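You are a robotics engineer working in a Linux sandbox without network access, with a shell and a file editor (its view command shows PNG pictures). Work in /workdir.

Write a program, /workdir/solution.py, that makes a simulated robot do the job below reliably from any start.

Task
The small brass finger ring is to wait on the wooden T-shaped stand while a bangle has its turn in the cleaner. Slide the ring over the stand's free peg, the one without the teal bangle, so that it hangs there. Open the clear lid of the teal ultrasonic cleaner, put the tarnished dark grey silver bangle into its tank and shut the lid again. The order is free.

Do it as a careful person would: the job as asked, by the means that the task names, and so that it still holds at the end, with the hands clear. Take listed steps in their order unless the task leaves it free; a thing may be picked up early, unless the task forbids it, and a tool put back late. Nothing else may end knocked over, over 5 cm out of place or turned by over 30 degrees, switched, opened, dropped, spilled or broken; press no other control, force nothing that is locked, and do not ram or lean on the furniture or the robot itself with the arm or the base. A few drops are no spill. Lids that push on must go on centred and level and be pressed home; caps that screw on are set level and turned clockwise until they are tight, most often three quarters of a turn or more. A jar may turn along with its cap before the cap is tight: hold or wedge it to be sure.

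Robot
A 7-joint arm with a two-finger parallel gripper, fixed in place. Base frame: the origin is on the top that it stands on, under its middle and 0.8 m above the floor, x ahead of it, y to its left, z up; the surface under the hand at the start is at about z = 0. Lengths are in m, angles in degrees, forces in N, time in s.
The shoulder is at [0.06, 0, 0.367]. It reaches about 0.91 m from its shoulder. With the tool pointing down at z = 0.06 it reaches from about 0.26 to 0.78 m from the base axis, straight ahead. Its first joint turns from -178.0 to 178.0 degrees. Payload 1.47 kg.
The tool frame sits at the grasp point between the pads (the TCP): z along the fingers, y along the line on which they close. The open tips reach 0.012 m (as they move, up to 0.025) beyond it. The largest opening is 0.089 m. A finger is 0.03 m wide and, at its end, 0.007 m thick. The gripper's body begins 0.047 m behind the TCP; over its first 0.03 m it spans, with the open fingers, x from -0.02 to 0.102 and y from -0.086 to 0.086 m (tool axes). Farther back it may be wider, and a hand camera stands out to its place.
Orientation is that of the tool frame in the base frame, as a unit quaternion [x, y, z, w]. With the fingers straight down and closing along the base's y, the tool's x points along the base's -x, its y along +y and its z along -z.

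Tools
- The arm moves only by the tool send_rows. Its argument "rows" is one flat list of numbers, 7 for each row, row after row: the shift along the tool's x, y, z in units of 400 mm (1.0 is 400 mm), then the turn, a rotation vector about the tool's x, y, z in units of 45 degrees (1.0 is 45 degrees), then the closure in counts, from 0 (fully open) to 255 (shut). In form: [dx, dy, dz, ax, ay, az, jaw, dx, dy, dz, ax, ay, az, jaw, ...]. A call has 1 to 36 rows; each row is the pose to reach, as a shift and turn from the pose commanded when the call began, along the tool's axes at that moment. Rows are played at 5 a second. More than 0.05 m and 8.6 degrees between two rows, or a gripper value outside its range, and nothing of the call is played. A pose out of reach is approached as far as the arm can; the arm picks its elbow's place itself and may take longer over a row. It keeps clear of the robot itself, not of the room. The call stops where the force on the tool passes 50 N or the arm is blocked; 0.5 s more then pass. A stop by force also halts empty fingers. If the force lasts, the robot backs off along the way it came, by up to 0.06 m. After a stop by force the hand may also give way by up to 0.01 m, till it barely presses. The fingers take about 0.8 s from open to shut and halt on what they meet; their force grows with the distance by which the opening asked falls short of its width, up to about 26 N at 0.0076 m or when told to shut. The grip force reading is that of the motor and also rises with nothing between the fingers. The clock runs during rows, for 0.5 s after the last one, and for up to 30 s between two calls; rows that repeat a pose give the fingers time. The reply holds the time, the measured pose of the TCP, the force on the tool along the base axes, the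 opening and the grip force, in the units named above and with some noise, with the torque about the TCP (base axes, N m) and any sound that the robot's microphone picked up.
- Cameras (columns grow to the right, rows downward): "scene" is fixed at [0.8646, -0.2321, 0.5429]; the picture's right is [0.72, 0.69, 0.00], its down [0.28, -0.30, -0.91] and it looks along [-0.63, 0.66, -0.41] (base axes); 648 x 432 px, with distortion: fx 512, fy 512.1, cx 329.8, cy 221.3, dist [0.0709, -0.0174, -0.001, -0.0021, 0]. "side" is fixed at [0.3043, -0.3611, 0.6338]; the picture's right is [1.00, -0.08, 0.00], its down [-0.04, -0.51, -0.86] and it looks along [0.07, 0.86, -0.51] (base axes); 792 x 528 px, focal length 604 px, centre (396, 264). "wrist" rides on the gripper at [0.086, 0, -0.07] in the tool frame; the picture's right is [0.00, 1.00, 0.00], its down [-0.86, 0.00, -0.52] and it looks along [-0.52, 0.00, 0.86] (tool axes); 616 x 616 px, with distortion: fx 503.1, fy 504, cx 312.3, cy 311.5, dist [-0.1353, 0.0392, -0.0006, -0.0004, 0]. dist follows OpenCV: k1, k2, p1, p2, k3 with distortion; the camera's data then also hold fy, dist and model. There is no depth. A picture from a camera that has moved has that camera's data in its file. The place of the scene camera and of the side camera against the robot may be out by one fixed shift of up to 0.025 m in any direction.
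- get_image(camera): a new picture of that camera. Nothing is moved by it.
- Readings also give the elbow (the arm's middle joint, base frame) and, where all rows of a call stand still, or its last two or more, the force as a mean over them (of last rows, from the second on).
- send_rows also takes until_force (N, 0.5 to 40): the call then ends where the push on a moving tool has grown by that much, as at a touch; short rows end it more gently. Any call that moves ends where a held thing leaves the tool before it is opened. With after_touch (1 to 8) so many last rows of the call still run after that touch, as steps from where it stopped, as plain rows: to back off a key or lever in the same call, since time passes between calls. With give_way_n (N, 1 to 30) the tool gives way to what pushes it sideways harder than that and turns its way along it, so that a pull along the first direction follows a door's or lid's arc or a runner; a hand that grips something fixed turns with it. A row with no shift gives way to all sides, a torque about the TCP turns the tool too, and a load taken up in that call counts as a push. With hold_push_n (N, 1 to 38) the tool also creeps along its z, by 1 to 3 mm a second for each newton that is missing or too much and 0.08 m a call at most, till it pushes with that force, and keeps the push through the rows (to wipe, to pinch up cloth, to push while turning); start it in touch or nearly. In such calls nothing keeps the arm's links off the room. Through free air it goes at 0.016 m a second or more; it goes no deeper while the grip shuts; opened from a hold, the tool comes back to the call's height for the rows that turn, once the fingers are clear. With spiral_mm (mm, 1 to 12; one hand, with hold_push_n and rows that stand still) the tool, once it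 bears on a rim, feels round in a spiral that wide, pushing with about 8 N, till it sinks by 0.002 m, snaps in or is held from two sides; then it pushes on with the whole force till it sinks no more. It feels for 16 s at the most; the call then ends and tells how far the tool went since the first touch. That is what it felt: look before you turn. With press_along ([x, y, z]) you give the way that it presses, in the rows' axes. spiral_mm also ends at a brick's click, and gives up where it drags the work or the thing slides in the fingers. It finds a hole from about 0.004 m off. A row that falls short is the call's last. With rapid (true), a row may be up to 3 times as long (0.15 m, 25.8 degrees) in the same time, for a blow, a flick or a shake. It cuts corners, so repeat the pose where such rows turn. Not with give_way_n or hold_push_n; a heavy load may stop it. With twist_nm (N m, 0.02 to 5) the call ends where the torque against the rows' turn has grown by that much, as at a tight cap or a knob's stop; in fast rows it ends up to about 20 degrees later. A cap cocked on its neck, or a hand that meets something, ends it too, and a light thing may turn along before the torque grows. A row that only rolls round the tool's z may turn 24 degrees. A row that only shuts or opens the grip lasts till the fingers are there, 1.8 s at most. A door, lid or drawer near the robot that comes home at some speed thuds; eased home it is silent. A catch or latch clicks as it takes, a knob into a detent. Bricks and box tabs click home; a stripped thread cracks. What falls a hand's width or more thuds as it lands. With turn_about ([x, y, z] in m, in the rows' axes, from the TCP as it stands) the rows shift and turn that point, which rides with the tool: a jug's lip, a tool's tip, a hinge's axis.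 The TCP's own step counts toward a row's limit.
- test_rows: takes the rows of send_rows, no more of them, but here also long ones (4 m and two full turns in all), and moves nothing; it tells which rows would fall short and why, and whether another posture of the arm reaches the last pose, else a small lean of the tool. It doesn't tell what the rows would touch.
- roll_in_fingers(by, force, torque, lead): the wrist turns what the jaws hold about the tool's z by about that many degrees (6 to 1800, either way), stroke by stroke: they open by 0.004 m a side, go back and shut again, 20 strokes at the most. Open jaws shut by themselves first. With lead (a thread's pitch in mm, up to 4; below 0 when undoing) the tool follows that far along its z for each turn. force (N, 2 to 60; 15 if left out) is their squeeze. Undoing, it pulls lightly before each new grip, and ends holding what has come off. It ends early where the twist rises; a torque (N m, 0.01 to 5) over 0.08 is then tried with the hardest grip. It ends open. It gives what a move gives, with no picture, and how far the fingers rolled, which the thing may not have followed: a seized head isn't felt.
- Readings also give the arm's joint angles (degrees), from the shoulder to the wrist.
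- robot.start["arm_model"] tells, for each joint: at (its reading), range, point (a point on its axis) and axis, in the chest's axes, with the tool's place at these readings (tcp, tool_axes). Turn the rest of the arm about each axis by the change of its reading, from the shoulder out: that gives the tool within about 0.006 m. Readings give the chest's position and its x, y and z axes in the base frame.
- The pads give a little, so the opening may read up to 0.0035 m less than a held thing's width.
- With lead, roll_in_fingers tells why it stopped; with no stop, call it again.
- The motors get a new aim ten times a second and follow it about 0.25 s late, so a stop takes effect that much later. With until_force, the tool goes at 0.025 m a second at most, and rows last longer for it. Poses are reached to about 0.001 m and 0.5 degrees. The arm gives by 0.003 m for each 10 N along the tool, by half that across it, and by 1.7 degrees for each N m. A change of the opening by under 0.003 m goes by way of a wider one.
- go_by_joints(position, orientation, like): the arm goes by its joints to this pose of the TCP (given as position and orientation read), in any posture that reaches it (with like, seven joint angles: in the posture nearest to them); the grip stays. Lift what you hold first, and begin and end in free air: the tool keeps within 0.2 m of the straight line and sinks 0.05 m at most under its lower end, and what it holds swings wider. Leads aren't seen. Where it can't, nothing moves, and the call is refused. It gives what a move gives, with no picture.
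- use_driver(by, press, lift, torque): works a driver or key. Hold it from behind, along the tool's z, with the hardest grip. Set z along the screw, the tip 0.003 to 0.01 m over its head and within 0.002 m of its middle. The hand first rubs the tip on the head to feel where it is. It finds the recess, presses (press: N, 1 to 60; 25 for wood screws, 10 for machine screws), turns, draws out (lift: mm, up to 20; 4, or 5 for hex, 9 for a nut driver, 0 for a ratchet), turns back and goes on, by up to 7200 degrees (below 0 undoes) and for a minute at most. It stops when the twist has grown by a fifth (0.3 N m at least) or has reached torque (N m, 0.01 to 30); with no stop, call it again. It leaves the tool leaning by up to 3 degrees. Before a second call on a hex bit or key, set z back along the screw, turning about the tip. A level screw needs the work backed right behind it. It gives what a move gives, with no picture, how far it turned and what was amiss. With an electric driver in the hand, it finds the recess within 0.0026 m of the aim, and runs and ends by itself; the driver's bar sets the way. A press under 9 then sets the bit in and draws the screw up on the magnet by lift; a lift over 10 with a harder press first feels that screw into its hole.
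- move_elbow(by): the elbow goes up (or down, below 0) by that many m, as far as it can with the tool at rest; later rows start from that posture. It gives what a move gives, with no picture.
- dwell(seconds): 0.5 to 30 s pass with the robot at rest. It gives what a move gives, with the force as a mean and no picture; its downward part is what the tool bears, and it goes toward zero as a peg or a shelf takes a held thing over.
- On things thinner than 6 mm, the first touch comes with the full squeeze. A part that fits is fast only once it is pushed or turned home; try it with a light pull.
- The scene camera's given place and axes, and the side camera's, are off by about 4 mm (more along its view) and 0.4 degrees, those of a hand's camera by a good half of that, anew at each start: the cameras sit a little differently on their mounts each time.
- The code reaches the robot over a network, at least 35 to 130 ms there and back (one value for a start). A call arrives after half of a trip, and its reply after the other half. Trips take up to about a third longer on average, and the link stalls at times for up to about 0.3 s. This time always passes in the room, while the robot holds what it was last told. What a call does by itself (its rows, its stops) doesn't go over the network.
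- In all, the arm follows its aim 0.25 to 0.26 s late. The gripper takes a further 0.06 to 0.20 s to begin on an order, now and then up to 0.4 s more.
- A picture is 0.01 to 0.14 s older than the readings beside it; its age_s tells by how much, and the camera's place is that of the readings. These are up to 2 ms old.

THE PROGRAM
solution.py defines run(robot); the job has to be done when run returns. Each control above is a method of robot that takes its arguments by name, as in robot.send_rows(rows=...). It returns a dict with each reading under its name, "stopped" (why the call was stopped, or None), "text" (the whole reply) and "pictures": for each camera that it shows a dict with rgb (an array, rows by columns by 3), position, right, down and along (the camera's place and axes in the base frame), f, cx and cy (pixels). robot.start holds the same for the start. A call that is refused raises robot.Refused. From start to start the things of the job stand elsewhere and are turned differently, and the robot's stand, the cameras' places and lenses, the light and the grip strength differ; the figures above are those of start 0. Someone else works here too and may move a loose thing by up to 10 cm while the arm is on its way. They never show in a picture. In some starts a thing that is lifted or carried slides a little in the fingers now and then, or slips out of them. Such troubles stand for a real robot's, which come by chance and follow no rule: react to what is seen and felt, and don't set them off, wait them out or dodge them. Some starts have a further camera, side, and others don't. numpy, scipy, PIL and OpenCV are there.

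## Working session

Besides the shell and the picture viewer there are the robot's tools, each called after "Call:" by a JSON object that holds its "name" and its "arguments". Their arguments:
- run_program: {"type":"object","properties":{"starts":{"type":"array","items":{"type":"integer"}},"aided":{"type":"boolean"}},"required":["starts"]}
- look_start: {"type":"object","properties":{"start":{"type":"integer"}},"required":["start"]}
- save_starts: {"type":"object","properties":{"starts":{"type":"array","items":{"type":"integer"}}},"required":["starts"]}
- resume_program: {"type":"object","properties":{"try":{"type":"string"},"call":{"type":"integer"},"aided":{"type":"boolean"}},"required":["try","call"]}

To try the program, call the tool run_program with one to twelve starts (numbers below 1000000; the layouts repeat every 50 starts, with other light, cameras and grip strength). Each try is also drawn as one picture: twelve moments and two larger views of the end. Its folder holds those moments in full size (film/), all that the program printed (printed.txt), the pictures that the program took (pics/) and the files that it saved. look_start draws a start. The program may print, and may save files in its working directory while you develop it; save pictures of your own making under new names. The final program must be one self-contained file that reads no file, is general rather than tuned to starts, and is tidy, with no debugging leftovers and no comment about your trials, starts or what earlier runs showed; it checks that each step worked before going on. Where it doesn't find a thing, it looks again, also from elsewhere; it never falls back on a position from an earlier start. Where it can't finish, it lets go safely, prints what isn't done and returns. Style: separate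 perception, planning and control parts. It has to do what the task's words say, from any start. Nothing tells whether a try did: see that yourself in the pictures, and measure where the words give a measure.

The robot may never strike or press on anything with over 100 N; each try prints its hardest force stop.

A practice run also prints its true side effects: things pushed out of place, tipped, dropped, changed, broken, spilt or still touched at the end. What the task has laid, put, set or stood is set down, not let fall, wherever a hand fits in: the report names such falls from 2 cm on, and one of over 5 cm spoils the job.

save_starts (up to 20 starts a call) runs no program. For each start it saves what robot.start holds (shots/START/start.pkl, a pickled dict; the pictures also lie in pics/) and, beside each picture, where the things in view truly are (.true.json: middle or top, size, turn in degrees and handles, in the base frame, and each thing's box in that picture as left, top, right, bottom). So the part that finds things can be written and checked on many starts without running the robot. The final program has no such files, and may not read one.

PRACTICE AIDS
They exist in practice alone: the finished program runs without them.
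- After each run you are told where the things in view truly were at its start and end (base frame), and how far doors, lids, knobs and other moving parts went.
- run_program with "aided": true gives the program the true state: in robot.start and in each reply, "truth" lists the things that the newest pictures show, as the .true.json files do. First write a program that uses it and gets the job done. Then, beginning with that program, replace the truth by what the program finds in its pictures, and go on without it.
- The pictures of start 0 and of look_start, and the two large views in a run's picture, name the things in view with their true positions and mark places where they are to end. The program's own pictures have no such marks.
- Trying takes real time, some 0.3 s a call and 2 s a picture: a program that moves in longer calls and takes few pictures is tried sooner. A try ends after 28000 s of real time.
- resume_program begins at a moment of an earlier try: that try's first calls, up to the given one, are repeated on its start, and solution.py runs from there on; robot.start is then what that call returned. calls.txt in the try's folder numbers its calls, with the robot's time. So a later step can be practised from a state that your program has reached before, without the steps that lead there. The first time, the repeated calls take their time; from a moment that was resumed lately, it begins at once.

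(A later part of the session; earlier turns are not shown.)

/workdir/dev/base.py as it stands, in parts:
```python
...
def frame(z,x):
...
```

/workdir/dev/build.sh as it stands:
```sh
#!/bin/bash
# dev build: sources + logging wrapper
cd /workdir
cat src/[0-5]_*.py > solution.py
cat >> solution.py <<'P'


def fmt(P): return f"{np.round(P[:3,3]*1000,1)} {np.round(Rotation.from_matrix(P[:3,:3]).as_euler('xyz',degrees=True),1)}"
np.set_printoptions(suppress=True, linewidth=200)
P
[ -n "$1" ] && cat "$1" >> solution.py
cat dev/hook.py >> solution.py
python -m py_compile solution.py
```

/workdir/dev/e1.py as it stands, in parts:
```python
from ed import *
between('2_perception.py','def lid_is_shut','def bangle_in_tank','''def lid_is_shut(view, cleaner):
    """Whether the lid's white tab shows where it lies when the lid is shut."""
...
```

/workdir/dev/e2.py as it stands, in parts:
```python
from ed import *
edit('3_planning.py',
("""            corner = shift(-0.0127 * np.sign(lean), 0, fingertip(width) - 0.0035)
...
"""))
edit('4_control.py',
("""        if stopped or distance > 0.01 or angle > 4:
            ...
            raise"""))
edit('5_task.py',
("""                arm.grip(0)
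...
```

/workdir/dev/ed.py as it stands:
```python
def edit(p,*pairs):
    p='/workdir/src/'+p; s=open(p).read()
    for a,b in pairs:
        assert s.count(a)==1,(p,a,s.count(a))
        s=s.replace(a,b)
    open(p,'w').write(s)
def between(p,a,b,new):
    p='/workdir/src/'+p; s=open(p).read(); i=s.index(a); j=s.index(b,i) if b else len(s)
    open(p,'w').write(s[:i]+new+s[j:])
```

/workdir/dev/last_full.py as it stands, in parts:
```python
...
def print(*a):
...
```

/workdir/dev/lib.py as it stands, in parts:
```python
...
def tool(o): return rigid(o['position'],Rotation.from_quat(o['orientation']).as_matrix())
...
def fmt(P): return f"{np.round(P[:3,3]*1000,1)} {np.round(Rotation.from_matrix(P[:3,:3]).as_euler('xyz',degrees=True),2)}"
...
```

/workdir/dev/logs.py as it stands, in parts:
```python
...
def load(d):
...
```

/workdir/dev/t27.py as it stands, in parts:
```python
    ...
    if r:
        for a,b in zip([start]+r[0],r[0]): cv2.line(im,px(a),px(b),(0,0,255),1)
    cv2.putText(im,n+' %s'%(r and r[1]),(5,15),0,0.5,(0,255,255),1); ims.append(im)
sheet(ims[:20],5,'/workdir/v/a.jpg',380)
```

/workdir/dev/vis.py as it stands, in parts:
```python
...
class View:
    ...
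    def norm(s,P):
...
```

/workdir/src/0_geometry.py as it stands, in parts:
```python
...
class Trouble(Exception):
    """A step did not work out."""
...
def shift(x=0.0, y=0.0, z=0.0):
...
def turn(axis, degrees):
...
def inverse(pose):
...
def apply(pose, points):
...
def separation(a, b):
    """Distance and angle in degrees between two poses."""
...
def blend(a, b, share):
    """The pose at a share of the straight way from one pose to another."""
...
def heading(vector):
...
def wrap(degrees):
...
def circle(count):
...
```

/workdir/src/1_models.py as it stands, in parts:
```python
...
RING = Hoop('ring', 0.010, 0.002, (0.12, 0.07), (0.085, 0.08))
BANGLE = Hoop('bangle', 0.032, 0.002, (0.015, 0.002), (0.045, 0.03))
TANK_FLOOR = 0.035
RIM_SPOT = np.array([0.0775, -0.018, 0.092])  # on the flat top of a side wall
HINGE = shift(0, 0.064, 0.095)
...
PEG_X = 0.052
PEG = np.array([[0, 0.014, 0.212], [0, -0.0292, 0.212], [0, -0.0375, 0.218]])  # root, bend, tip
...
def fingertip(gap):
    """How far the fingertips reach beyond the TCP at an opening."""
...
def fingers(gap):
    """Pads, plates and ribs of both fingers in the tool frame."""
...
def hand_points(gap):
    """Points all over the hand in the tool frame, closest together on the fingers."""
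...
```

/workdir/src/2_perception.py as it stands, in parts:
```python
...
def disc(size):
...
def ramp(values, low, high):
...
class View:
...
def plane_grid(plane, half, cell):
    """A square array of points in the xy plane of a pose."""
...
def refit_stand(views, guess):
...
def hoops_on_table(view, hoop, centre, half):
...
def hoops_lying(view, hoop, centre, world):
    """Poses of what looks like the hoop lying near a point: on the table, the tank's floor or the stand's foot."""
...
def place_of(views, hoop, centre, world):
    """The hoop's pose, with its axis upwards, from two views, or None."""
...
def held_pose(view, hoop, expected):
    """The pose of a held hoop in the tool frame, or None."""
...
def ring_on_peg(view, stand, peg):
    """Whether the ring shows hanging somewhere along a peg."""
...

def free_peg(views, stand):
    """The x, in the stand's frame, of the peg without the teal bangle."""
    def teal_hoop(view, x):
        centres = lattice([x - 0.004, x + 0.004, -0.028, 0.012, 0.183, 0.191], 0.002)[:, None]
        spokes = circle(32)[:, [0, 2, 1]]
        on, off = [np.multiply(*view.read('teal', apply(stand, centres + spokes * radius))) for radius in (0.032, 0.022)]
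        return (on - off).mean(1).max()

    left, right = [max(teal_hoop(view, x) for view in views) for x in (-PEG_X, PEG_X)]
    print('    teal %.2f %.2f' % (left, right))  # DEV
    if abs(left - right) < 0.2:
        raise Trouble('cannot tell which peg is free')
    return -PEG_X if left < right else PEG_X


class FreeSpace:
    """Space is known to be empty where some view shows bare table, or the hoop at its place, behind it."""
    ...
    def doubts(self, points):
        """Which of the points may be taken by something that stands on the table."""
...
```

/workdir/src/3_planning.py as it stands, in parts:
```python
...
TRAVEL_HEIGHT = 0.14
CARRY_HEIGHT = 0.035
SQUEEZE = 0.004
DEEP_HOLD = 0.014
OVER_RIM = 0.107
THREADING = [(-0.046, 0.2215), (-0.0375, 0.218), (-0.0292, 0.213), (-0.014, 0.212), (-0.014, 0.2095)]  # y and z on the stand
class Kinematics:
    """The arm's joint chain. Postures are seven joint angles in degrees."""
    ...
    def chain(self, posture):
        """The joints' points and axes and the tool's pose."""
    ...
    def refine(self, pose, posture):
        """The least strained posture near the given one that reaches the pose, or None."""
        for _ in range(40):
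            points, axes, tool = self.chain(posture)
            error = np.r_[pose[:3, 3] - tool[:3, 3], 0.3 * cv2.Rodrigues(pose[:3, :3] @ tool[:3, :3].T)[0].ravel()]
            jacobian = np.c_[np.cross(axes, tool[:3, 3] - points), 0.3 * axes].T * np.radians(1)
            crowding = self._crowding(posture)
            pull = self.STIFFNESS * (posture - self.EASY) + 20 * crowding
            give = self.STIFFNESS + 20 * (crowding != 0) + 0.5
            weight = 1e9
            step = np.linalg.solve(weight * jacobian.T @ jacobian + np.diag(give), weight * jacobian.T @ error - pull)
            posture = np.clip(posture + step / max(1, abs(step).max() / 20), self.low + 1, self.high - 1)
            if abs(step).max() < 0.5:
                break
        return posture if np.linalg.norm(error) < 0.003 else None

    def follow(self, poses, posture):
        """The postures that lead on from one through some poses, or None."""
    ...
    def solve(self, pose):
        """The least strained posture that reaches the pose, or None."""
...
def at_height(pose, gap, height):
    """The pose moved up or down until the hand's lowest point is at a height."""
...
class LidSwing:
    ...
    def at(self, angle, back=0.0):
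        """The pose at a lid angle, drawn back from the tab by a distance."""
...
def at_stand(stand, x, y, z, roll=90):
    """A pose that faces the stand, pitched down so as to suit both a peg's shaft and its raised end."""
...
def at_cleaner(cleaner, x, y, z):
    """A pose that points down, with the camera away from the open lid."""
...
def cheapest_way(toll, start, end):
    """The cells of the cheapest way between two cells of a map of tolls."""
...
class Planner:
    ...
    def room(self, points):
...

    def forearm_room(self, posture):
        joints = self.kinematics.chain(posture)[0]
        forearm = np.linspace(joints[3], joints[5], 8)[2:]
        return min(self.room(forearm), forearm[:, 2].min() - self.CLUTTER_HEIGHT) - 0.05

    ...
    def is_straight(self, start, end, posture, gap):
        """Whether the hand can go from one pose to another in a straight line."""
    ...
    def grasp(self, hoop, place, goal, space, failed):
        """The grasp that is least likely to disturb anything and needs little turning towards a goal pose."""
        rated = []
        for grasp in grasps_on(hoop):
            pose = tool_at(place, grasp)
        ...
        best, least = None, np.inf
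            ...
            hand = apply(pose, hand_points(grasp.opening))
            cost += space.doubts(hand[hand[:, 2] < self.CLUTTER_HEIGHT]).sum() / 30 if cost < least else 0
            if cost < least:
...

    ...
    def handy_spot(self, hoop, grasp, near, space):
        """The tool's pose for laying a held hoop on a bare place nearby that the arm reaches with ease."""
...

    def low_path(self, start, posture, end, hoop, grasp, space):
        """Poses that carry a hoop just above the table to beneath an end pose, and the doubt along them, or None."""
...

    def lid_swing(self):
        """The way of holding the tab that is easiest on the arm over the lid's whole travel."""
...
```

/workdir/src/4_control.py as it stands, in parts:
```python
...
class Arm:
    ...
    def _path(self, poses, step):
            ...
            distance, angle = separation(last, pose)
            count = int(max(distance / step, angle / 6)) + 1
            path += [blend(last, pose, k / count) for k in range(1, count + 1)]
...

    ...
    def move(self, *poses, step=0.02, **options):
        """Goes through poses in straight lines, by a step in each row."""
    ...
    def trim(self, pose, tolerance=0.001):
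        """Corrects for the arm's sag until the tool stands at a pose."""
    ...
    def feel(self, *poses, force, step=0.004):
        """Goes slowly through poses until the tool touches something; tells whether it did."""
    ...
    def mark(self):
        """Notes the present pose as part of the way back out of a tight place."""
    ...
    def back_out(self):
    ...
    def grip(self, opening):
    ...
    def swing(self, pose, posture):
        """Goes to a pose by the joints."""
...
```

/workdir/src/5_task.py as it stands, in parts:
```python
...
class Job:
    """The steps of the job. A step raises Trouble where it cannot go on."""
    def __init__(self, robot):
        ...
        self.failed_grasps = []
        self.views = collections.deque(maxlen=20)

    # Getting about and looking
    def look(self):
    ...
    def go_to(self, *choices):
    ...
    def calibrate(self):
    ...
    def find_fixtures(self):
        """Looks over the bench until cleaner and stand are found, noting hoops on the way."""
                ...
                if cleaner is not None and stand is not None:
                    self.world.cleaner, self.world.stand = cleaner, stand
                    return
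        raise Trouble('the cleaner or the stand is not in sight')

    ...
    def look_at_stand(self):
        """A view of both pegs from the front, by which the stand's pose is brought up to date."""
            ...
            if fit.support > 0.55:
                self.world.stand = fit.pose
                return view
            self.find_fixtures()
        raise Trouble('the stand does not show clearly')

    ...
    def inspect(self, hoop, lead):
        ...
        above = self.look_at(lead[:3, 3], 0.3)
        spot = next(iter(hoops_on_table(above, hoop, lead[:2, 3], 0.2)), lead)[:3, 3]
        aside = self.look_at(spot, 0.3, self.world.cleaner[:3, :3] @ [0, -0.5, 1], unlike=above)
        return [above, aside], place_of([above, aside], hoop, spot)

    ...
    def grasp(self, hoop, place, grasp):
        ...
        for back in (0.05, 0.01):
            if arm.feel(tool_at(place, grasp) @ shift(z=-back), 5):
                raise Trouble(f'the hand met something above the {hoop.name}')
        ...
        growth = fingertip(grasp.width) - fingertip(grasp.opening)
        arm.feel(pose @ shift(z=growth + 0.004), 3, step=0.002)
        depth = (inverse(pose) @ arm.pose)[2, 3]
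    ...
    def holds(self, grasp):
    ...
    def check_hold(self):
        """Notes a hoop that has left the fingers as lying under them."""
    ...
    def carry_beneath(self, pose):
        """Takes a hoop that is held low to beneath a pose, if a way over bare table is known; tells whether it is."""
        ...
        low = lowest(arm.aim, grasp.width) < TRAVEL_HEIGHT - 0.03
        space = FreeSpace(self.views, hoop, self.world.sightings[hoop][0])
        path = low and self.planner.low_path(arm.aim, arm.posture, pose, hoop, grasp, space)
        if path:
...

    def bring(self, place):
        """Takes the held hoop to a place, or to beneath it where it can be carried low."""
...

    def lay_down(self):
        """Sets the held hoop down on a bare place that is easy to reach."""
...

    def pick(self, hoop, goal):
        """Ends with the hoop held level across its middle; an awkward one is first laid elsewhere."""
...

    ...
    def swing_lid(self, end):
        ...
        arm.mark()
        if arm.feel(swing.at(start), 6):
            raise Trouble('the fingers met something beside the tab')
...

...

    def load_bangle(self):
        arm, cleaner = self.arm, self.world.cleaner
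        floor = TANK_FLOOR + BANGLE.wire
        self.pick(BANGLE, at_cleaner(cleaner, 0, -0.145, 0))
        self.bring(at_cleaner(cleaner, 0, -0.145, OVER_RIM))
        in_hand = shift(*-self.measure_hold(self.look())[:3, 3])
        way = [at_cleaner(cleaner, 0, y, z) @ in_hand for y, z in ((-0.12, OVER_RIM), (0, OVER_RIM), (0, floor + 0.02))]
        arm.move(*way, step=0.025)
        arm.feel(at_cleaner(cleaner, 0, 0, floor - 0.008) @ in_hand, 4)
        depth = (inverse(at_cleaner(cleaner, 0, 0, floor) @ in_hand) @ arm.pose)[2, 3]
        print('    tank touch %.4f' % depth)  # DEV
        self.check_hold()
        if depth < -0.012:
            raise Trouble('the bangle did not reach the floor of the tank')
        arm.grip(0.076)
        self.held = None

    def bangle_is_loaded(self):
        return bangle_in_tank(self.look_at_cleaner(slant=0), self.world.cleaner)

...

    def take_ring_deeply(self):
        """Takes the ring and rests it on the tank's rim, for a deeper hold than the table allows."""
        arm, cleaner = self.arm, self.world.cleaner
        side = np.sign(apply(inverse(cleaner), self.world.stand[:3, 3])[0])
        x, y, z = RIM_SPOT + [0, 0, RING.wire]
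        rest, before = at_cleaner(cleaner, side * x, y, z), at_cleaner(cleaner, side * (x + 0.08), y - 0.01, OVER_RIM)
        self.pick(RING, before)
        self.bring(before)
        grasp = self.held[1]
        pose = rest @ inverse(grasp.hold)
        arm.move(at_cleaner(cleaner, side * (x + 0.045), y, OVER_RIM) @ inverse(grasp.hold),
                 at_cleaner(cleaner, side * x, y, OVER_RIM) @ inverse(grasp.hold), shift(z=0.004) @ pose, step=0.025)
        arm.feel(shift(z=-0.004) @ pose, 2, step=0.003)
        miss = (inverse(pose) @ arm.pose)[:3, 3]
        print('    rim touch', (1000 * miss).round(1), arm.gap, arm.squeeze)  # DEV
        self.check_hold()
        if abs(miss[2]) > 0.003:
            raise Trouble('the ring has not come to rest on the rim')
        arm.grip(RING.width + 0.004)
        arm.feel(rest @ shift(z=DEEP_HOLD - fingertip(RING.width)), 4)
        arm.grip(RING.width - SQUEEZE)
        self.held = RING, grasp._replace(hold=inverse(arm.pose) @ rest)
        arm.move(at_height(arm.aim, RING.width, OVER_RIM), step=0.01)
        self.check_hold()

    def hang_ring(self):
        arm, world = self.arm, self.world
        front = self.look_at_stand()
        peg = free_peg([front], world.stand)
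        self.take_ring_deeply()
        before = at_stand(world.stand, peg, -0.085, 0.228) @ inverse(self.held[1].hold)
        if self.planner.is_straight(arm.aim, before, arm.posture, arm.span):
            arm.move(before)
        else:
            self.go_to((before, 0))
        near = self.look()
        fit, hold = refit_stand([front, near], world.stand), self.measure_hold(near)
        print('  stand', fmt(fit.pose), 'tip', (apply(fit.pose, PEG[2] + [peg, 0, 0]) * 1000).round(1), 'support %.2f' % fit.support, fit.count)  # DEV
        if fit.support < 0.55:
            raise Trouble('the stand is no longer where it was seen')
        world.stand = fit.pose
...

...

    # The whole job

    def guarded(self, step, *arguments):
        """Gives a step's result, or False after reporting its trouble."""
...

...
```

```bash
cd /workdir/dev && cat > t28.py <<'E'
from lib import *
L=load('/workdir/runs/022_start2'); kin=Kinematics(L['start']); print(kin.low,kin.high)
for k in (244,245,246,247,248,249,250,251):
    n,kw,o=L['calls'][k-1]; print(k,n,o['position'],o['joint angles'],fmt(tool(o)))
L=load('/workdir/runs/019_start10')
for k in (161,162,260,261):
    n,kw,o=L['calls'][k-1]; print(k,n,o['position'],o['joint angles'],fmt(tool(o)))
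for cx in (0.51,0.56,0.61):
  c=shift(cx,0.36)
  for p in (at_cleaner(c,-0.16,-0.05,0.06),at_cleaner(c,0,-0.145,0.06),at_cleaner(c,0,0,0.06),at_cleaner(c,-0.0775,-0.024,0.12),at_stand(c@shift(-0.17,0.08),0.052,-0.11,0.24)): print(fmt(p),kin.solve(p).round())
E
python t28.py
```

```text
[-175. -116. -175.   -3. -175.  -95. -175.] [175. 118. 175. 181. 175. 178. 175.]
244 send_rows [0.4842, 0.0498, 0.0185] [7.7, 33.1, -0.8, 134.9, 0.9, 12.0, 96.3] [484.2  49.8  18.5] [-179.92   -0.24  -90.08]
245 send_rows [0.4849, 0.0498, 0.0196] [7.6, 32.9, -0.6, 134.8, 0.9, 12.3, 96.2] [484.9  49.8  19.6] [180.    -0.16 -90.  ]
246 send_rows [0.4834, 0.0499, 0.0536] [7.5, 26.5, -0.6, 136.7, 1.3, 17.0, 95.7] [483.4  49.9  53.6] [179.76   0.08 -90.16]
247 send_rows [0.4828, 0.0493, 0.1586] [8.4, 8.8, -1.7, 137.7, 0.7, 33.7, 96.2] [482.8  49.3 158.6] [179.76   0.08 -90.16]
248 go_by_joints [0.5104, 0.2152, 0.1591] [27.0, 19.8, -1.6, 121.5, 1.0, 38.7, 114.8] [510.4 215.2 159.1] [179.84   0.   -89.92]
249 dwell [0.5106, 0.2148, 0.1589] [27.0, 19.8, -1.6, 121.5, 0.9, 38.7, 114.8] [510.6 214.8 158.9] [179.84   0.   -90.  ]Traceback (most recent call last):
  File "/workdir/dev/t28.py", line 4, in <module>
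    n,kw,o=L['calls'][k-1]; print(k,n,o['position'],o['joint angles'],fmt(tool(o)))
                                      ~^^^^^^^^^^^^
KeyError: 'position'
```

```bash
cd /workdir && cat > /tmp/e.py <<'E'
import sys; sys.path.insert(0,'/workdir/dev')
from ed import *
edit('3_planning.py',('''            if abs(step).max() < 0.5:
                break
        return posture if np.linalg.norm(error) < 0.003 else None
''','''            if abs(step).max() < 0.5:
                break
        distance, angle = separation(self.chain(posture)[2], pose)
        return posture if distance < 0.003 and angle < 0.6 else None
'''))
E
python /tmp/e.py; cd dev && python t27.py "022_start2" | tail -3; python t27.py "019_start*" | grep -v low | paste - - | grep -v "> 0"; sed -i 's/,250,251//' t28.py; python t28.py | tail -19
```

```text
/022_start2:245 bangle
      low (0.15, 0.85) 5 room 0.012 doubt 0
   -> 0 0.8s
/019_start1:153 ring	   -> None 1.7s
/019_start1:186 ring	   -> None 1.8s
019_start10:161 ring	   -> None 2.1s
019_start10:260 ring	   -> None 0.9s
019_start13:121 ring	   -> None 1.6s
019_start14:118 ring	   -> None 2.0s
019_start15:195 ring	   -> None 1.7s
019_start15:256 ring	   -> None 2.2s
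019_start16:121 ring	   -> None 1.8s
019_start17:54 bangle	   -> 47 0.7s
019_start17:119 ring	   -> None 2.1s
019_start18:152 ring	   -> None 1.4s
019_start18:183 ring	   -> None 1.4s
019_start20:131 ring	   -> None 1.6s
019_start20:166 ring	   -> None 1.0s
019_start22:237 ring	   -> 2 0.8s
019_start24:57 bangle	   -> 2 0.8s
019_start24:128 ring	   -> None 1.7s
161 send_rows [0.6795, 0.2385, 0.0251] [19.7, 63.5, 2.1, 69.9, -2.9, 46.6, -67.7] [679.5 238.5  25.1] [179.92   0.24  90.4 ]
162 send_rows [0.6782, 0.2381, 0.0602] [19.2, 58.8, 2.7, 72.5, -2.8, 48.8, -68.0] [678.2 238.1  60.2] [180.    -0.16  90.4 ]
260 send_rows [0.3733, 0.2969, 0.0256] [41.5, 32.2, 1.6, 134.1, 1.0, 14.1, -93.5] [373.3 296.9  25.6] [-179.67   -1.1   135.44]
261 send_rows [0.3755, 0.2964, 0.062] [41.0, 25.8, 1.8, 135.2, 0.7, 19.6, -92.9] [375.5 296.4  62. ] [-179.41   -1.12  134.97]
[350. 310.  60.] [180.   0. -90.] [ 51.  25.  -3. 137.   4.  18. 134.]
[510. 215.  60.] [180.   0. -90.] [ 28.  33.  -2. 121.   2.  26. 114.]
[510. 360.  60.] [180.   0. -90.] [ 41.  44.  -2. 101.   3.  35. 127.]
[432.5 336.  120. ] [180.   0. -90.] [ 43.  25.  -1. 121.   1.  33. 131.]
[392. 330. 240.] [-180.   70.  -90.] [ 22.   7.   1. 145. 100.  62.  30.]
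[400. 310.  60.] [180.   0. -90.] [ 45.  29.  -2. 130.   3.  21. 130.]
[560. 215.  60.] [180.   0. -90.] [ 25.  39.  -2. 110.   2.  31. 112.]
[560. 360.  60.] [180.   0. -90.] [ 37.  50.  -2.  89.   2.  41. 125.]
[482.5 336.  120. ] [180.   0. -90.] [ 40.  31.  -2. 112.   2.  37. 127.]
[442. 330. 240.] [-180.   70.  -90.] [ 18.  14.   1. 136.  96.  63.  33.]
[450. 310.  60.] [180.   0. -90.] [ 41.  33.  -2. 121.   3.  25. 127.]
[610. 215.  60.] [180.   0. -90.] [ 23.  46.  -2.  97.   2.  37. 110.]
[610. 360.  60.] [180.   0. -90.] [ 34.  58.  -1.  75.   2.  48. 122.]
[532.5 336.  120. ] [180.   0. -90.] [ 37.  37.  -2. 101.   2.  42. 124.]
[492. 330. 240.] [-180.   70.  -90.] [ 15.  20.   3. 126.  92.  63.  36.]
```

```bash
cd /workdir && cat > /tmp/e.py <<'E'
import sys; sys.path.insert(0,'/workdir/dev')
from ed import *
edit('1_models.py',("[0.0775, -0.018, 0.092]","[0.0775, -0.022, 0.092]"))
between('3_planning.py','    def low_path(','    def lid_swing(','''    def low_way(self, start, end, load, space):
        """Spots on the table over which a load, given in the tool frame, gets best from one pose to another."""
        outline = np.vstack([apply(pose, load) - pose[:3, 3] * [1, 1, 0] for pose in (start, blend(start, end, 0.5), end)])
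        cell = 0.01
        grid = plane_grid(shift(*(start + end)[:2, 3] / 2), 0.45, cell)
        toll = 1.0 + 100 * (abs(np.linalg.norm((grid - self.kinematics.shoulder)[..., :2], axis=-1) - 0.48) > 0.26)
        for height in (CARRY_HEIGHT, 0.06, 0.085):
            footprint = np.zeros((41, 41))
            columns, rows = np.clip(outline[abs(outline[:, 2] - height) < 0.0125, :2] / cell + 20.5, 0, 40).astype(int).T
            footprint[rows, columns] = 1
            layer = grid + [0, 0, height]
            taken = 0.1 * space.doubts(layer) + 5.0 * (self.world.distance(layer) < 0.008)
            toll += cv2.filter2D(taken, -1, cv2.dilate(footprint, disc(3)))
        ends = [tuple(np.round((pose[:2, 3] - grid[0, 0, :2]) / cell).astype(int)[::-1]) for pose in (start, end)]
        return np.array([start[:2, 3], *[grid[index][:2] for index in cheapest_way(toll, *ends)[1:-1]], end[:2, 3]])

    def low_path(self, start, posture, end, hoop, grasp, space):
        """Poses that carry a hoop just above the table to beneath an end pose, or None."""
        end = at_height(end, grasp.width, CARRY_HEIGHT)
        load = np.r_[hand_points(grasp.width), apply(grasp.hold, circle(24) * hoop.width / 2)]
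        way = self.low_way(start, end, load, space)
        spin = wrap(heading(end[:, 1]) - heading(start[:, 1]))
        for detour, turning in itertools.product((0, -360 * np.sign(spin)), ((0.1, 0.9), (0, 0.5), (0.5, 1))):
            shares = np.linspace(0, 1, int(max(len(way) / 3, abs(spin + detour) / 20)) + 2)[1:]
            path = []
            for share, turned in zip(shares, ramp(shares, *turning)):
                pose = turn('z', detour * turned) @ blend(start, end, turned)
                pose[:2, 3] = way[round(share * (len(way) - 1))]
                path.append(at_height(pose, grasp.width, CARRY_HEIGHT))
            swept = np.vstack([apply(blend(a, b, share), load) for a, b in zip([start] + path, path) for share in (0.33, 0.67, 1)])
            print('      low', detour, turning, len(path), 'room %.3f' % self.room(swept), 'doubt', self.doubt(swept, space))  # DEV
            clear = self.room(swept) > min(0.006, self.room(apply(start, load)) - 0.001) and self.doubt(swept, space) < 150
            if clear and self.kinematics.follow(path, posture):
                return path
        return None

''')
edit('3_planning.py',('''    def forearm_room(self''','''    def doubt(self, points, space):
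        """How many of the points may meet something unknown on the bench."""
        return space.doubts(points[points[:, 2] < self.CLUTTER_HEIGHT]).sum()

    def forearm_room(self'''),
("cost += space.doubts(hand[hand[:, 2] < self.CLUTTER_HEIGHT]).sum() / 30 if cost < least else 0","cost += self.doubt(hand, space) / 30 if cost < least else 0"))
edit('4_control.py',("angle / 6))","angle / 7.5))"))
edit('5_task.py',
("        self.views = collections.deque(maxlen=20)\n","        self.overviews, self.views = [], collections.deque(maxlen=20)\n"),
("self.world.cleaner, self.world.stand = cleaner, stand\n","self.world.cleaner, self.world.stand, self.overviews = cleaner, stand, views\n"),
("""                self.world.stand = fit.pose
                return view
""","""                self.world.stand, self.world.free_peg = fit.pose, free_peg(view, fit.pose)
                return view
"""),
("hoops_on_table(above, hoop, lead[:2, 3], 0.2)","hoops_lying(above, hoop, lead[:3, 3], self.world)"),
("place_of([above, aside], hoop, spot)","place_of([above, aside], hoop, spot, self.world)"),
("shift(z=-back), 5)","shift(z=-back), force=5)"),
("0.004), 3, step=0.002)","0.004), force=3, step=0.002)"),
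("arm.feel(swing.at(start), 6)","arm.feel(swing.at(start), force=6)"),
("        space = FreeSpace(self.views, hoop, self.world.sightings[hoop][0])\n","        space = FreeSpace([*self.overviews, *self.views], hoop, self.world.sightings[hoop][0])\n"),
)
edit('2_perception.py',("def free_peg(views, stand):","def free_peg(view, stand):"),("    def teal_hoop(view, x):","    def teal_hoop(x):"),
("[max(teal_hoop(view, x) for view in views) for x in (-PEG_X, PEG_X)]","teal_hoop(-PEG_X), teal_hoop(PEG_X)"))
between('5_task.py','    def lay_down(','    def pick(','''    def lower_and_release(self):
        """Goes straight down until the held hoop or the fingertips rest on something, and opens the fingers."""
        arm, (hoop, grasp) = self.arm, self.held
        arm.back_out()
        arm.mark()
        arm.feel(at_height(arm.aim, grasp.width, -0.008), force=3)
        arm.grip(grasp.opening)
        self.held = None
        self.world.sightings[hoop] = [shift(*(arm.pose @ grasp.hold)[:3, 3])]

    def lay_down(self):
        """Sets the held hoop down on a bare place that is easy to reach."""
        arm, (hoop, grasp) = self.arm, self.held
        arm.back_out()
        pose = self.planner.handy_spot(hoop, grasp, arm.aim, FreeSpace([*self.overviews, *self.views]))
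        if not self.carry_beneath(pose):
            self.go_to((at_height(pose, grasp.width, TRAVEL_HEIGHT), 0))
            arm.move(at_height(pose, grasp.width, CARRY_HEIGHT))
        self.lower_and_release()

''')
between('5_task.py','    def load_bangle(','    def bangle_is_loaded(','''    def load_bangle(self):
        arm, cleaner = self.arm, self.world.cleaner
        floor, before = TANK_FLOOR + BANGLE.wire, at_cleaner(cleaner, 0, -0.145, OVER_RIM)
        self.pick(BANGLE, before)
        self.bring(before)
        over_panel, over_tank, in_tank, on_floor = [at_cleaner(cleaner, 0, y, z) @ inverse(self.held[1].hold) for y, z in
                                                    ((-0.12, OVER_RIM), (0, OVER_RIM), (0, floor + 0.015), (0, floor))]
        arm.move(over_panel, over_tank, in_tank, step=0.03)
        arm.feel(shift(z=-0.008) @ on_floor, force=4)
        print('    tank touch %.4f' % (arm.pose - on_floor)[2, 3])  # DEV
        self.check_hold()
        if (arm.pose - on_floor)[2, 3] > 0.012:
            raise Trouble('the bangle did not reach the floor of the tank')
        arm.grip(0.076)
        self.held = None

''')
between('5_task.py','    def take_ring_deeply(','    # The whole job','''    def take_ring_deeply(self):
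        """Takes the ring and rests it on the tank's rim, for a deeper hold than the table allows."""
        arm, cleaner = self.arm, self.world.cleaner
        side = np.sign(apply(inverse(cleaner), self.world.stand[:3, 3])[0])
        x, y, z = RIM_SPOT + [0, 0, RING.wire]
        before, *way, rest = [at_cleaner(cleaner, side * (x + out), y - ahead, height) for out, ahead, height in
                              ((0.075, 0.028, OVER_RIM), (0.04, 0.005, OVER_RIM), (0, 0, OVER_RIM - 0.004), (0, 0, z))]
        self.pick(RING, before)
        self.bring(before)
        grasp = self.held[1]
        *way, resting = [pose @ inverse(grasp.hold) for pose in (*way, rest)]
        self.guarded(arm.move, *way, shift(z=0.0015) @ resting, step=0.025)
        if separation(arm.pose, resting)[0] > 0.008:
            raise Trouble('the ring has not got to the rim')
        arm.feel(shift(z=-0.004 * self.holds(grasp)) @ resting, force=2, step=0.003)
        print('    rim touch', (1000 * (arm.pose - resting)[:3, 3]).round(1), arm.gap, arm.squeeze)  # DEV
        arm.grip(RING.width + 0.004)
        arm.feel(rest @ shift(z=DEEP_HOLD - fingertip(RING.width)), force=4)
        arm.grip(RING.width - SQUEEZE)
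        self.held = RING, grasp._replace(hold=shift(*apply(inverse(arm.pose), rest[:3, 3])))
        arm.move(at_height(arm.aim, RING.width, OVER_RIM), step=0.01)
        self.check_hold()

    def thread_ring(self, front):
        """Leads the held ring along the free peg; tells whether it then shows round the peg."""
        arm, world, peg = self.arm, self.world, self.world.free_peg
        near = self.look()
        fit, hold = refit_stand([front, near], world.stand), self.ring_in_hand(near)
        print('  stand', fmt(fit.pose), 'tip', (apply(fit.pose, PEG[2] + [peg, 0, 0]) * 1000).round(1), 'support %.2f' % fit.support, fit.count)  # DEV
        if fit.support < 0.55:
            raise Trouble('the stand is no longer where it was seen')
        world.stand = fit.pose
        for y, z in THREADING:
            pose = at_stand(world.stand, peg, y, z) @ shift(*-hold)
            arm.mark()
            arm.move(pose, step=max(0.003, separation(arm.aim, pose)[0] / 4))
            arm.trim(pose, 0.0015)
        view = self.look()
        fit = refit_stand([view], world.stand)
        x, y, z = apply(inverse(fit.pose) @ view.tool, self.ring_in_hand(view)) - [peg, 0, PEG[0, 2]]
        print('  ring on peg', (np.array([x, y, z]) * 1000).round(1), 'support %.2f' % fit.support, fit.count)  # DEV
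        return fit.support > 0.4 and np.hypot(x, z) < RING.radius - RING.wire and y > PEG[1, 1]

    def ring_in_hand(self, view):
        """The middle of the held ring in the tool frame."""
        self.check_hold()
        hold = held_pose(view, RING, self.held[1].hold)
        if hold is None:
            raise Trouble('the ring does not show between the fingers')
        return hold[:3, 3]

    def hang_ring(self):
        arm, world = self.arm, self.world
        front = self.look_at_stand()
        self.take_ring_deeply()
        before = at_stand(world.stand, world.free_peg, -0.085, 0.228) @ inverse(self.held[1].hold)
        if self.planner.is_straight(arm.aim, before, arm.posture, arm.span):
            arm.move(before)
        else:
            self.go_to((before, 0))
        for _ in range(3):
            if self.guarded(self.thread_ring, front):
                arm.grip(RING.width + 0.008)
                self.held = None
                return
            arm.back_out()
            self.check_hold()
            if self.held is None:
                break
        raise Trouble('the ring has not gone over the peg')

    def ring_hangs(self):
        return ring_on_peg(self.look_at_stand(), self.world.stand, self.world.free_peg)

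''')
between('5_task.py','    def guarded(',None,'''    def guarded(self, step, *arguments, **options):
        """Gives a step's result, or False after reporting its trouble."""
        try:
            return step(*arguments, **options)
        except (Trouble, self.robot.Refused) as trouble:
            print(f'{step.__name__}: {trouble}')
            return False

    def empty_hand(self):
        """Sets down whatever is still in the fingers; tells whether they are empty."""
        for way in (self.lay_down, self.lay_down, self.lower_and_release):
            self.guarded(self.check_hold)
            if self.held is not None:
                self.guarded(way)
        return self.held is None

    def achieve(self, action, check, tries):
        """Repeats an action, each time from an empty hand, until its check confirms the result."""
        print('==', action.__name__)  # DEV
        for _ in range(tries):
            if self.empty_hand():
                self.guarded(action)
            if self.empty_hand() and self.guarded(check):
                return True
        return False

    def get_bearings(self):
        self.calibrate()
        self.find_fixtures()

    def knows_bench(self):
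        return self.world.cleaner is not None

    def perform(self):
        """Does the job and gives what is left undone."""
        todo = {RING: (self.hang_ring, self.ring_hangs, 'hanging the ring on the stand'),
                BANGLE: (self.load_bangle, self.bangle_is_loaded, 'putting the bangle into the tank')}
        shut = True
        for second_round in (False, True) if self.achieve(self.get_bearings, self.knows_bench, 2) else ():
            for hoop in todo if second_round else ():
                self.guarded(self.pick, hoop, self.arm.aim)  # with the lid out of the way, more places are in reach
                self.empty_hand()
            if todo and self.achieve(self.open_lid, self.lid_is_open, 3):
                todo = {hoop: part for hoop, part in todo.items() if not self.achieve(*part[:2], 6)}
            shut = self.world.lid == 0 or self.achieve(self.shut_lid, self.lid_is_shut, 3)
        self.guarded(self.free_hand)
        return [part[2] for part in todo.values()] + ['shutting the lid'] * (not shut)


def run(robot):
    undone = Job(robot).perform()
    print('Not done: ' + ', '.join(undone) if undone else 'The job is done.')
''')
E
python /tmp/e.py && sed -i 's/print(.   ->.,r and r\[1\]/print("   ->",r and len(r)/; s/zip(\[start\]+r\[0\],r\[0\])/zip([start]+r,r)/; s/%(r and r\[1\])/%(r and len(r))/' dev/t27.py && cd dev && python t27.py "019_start*" | grep -v low | paste - - | grep -E "ring"
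```

```text
/019_start1:153 ring	   -> 12 2.5s
/019_start1:186 ring	   -> 12 2.3s
/019_start1:221 ring	   -> 6 1.4s
019_start10:161 ring	   -> 11 3.0s
019_start10:221 ring	   -> 4 0.8s
019_start10:260 ring	   -> None 4.1s
019_start10:290 ring	   -> 3 0.7s
019_start13:121 ring	   -> 10 2.4s
019_start14:118 ring	   -> 11 2.6s
019_start15:195 ring	   -> 10 2.6s
019_start15:256 ring	   -> 12 3.2s
019_start16:121 ring	   -> 10 2.6s
019_start17:119 ring	   -> 11 2.9s
019_start18:152 ring	   -> 10 2.7s
019_start18:183 ring	   -> 10 2.8s
019_start19:130 ring	   -> 10 1.2s
019_start20:131 ring	   -> 10 2.8s
019_start20:166 ring	   -> 12 2.4s
019_start22:237 ring	   -> 9 1.2s
019_start24:128 ring	   -> 10 2.8s
```

```bash
cd /workdir && dev/build.sh && echo built
```

```text
built
```

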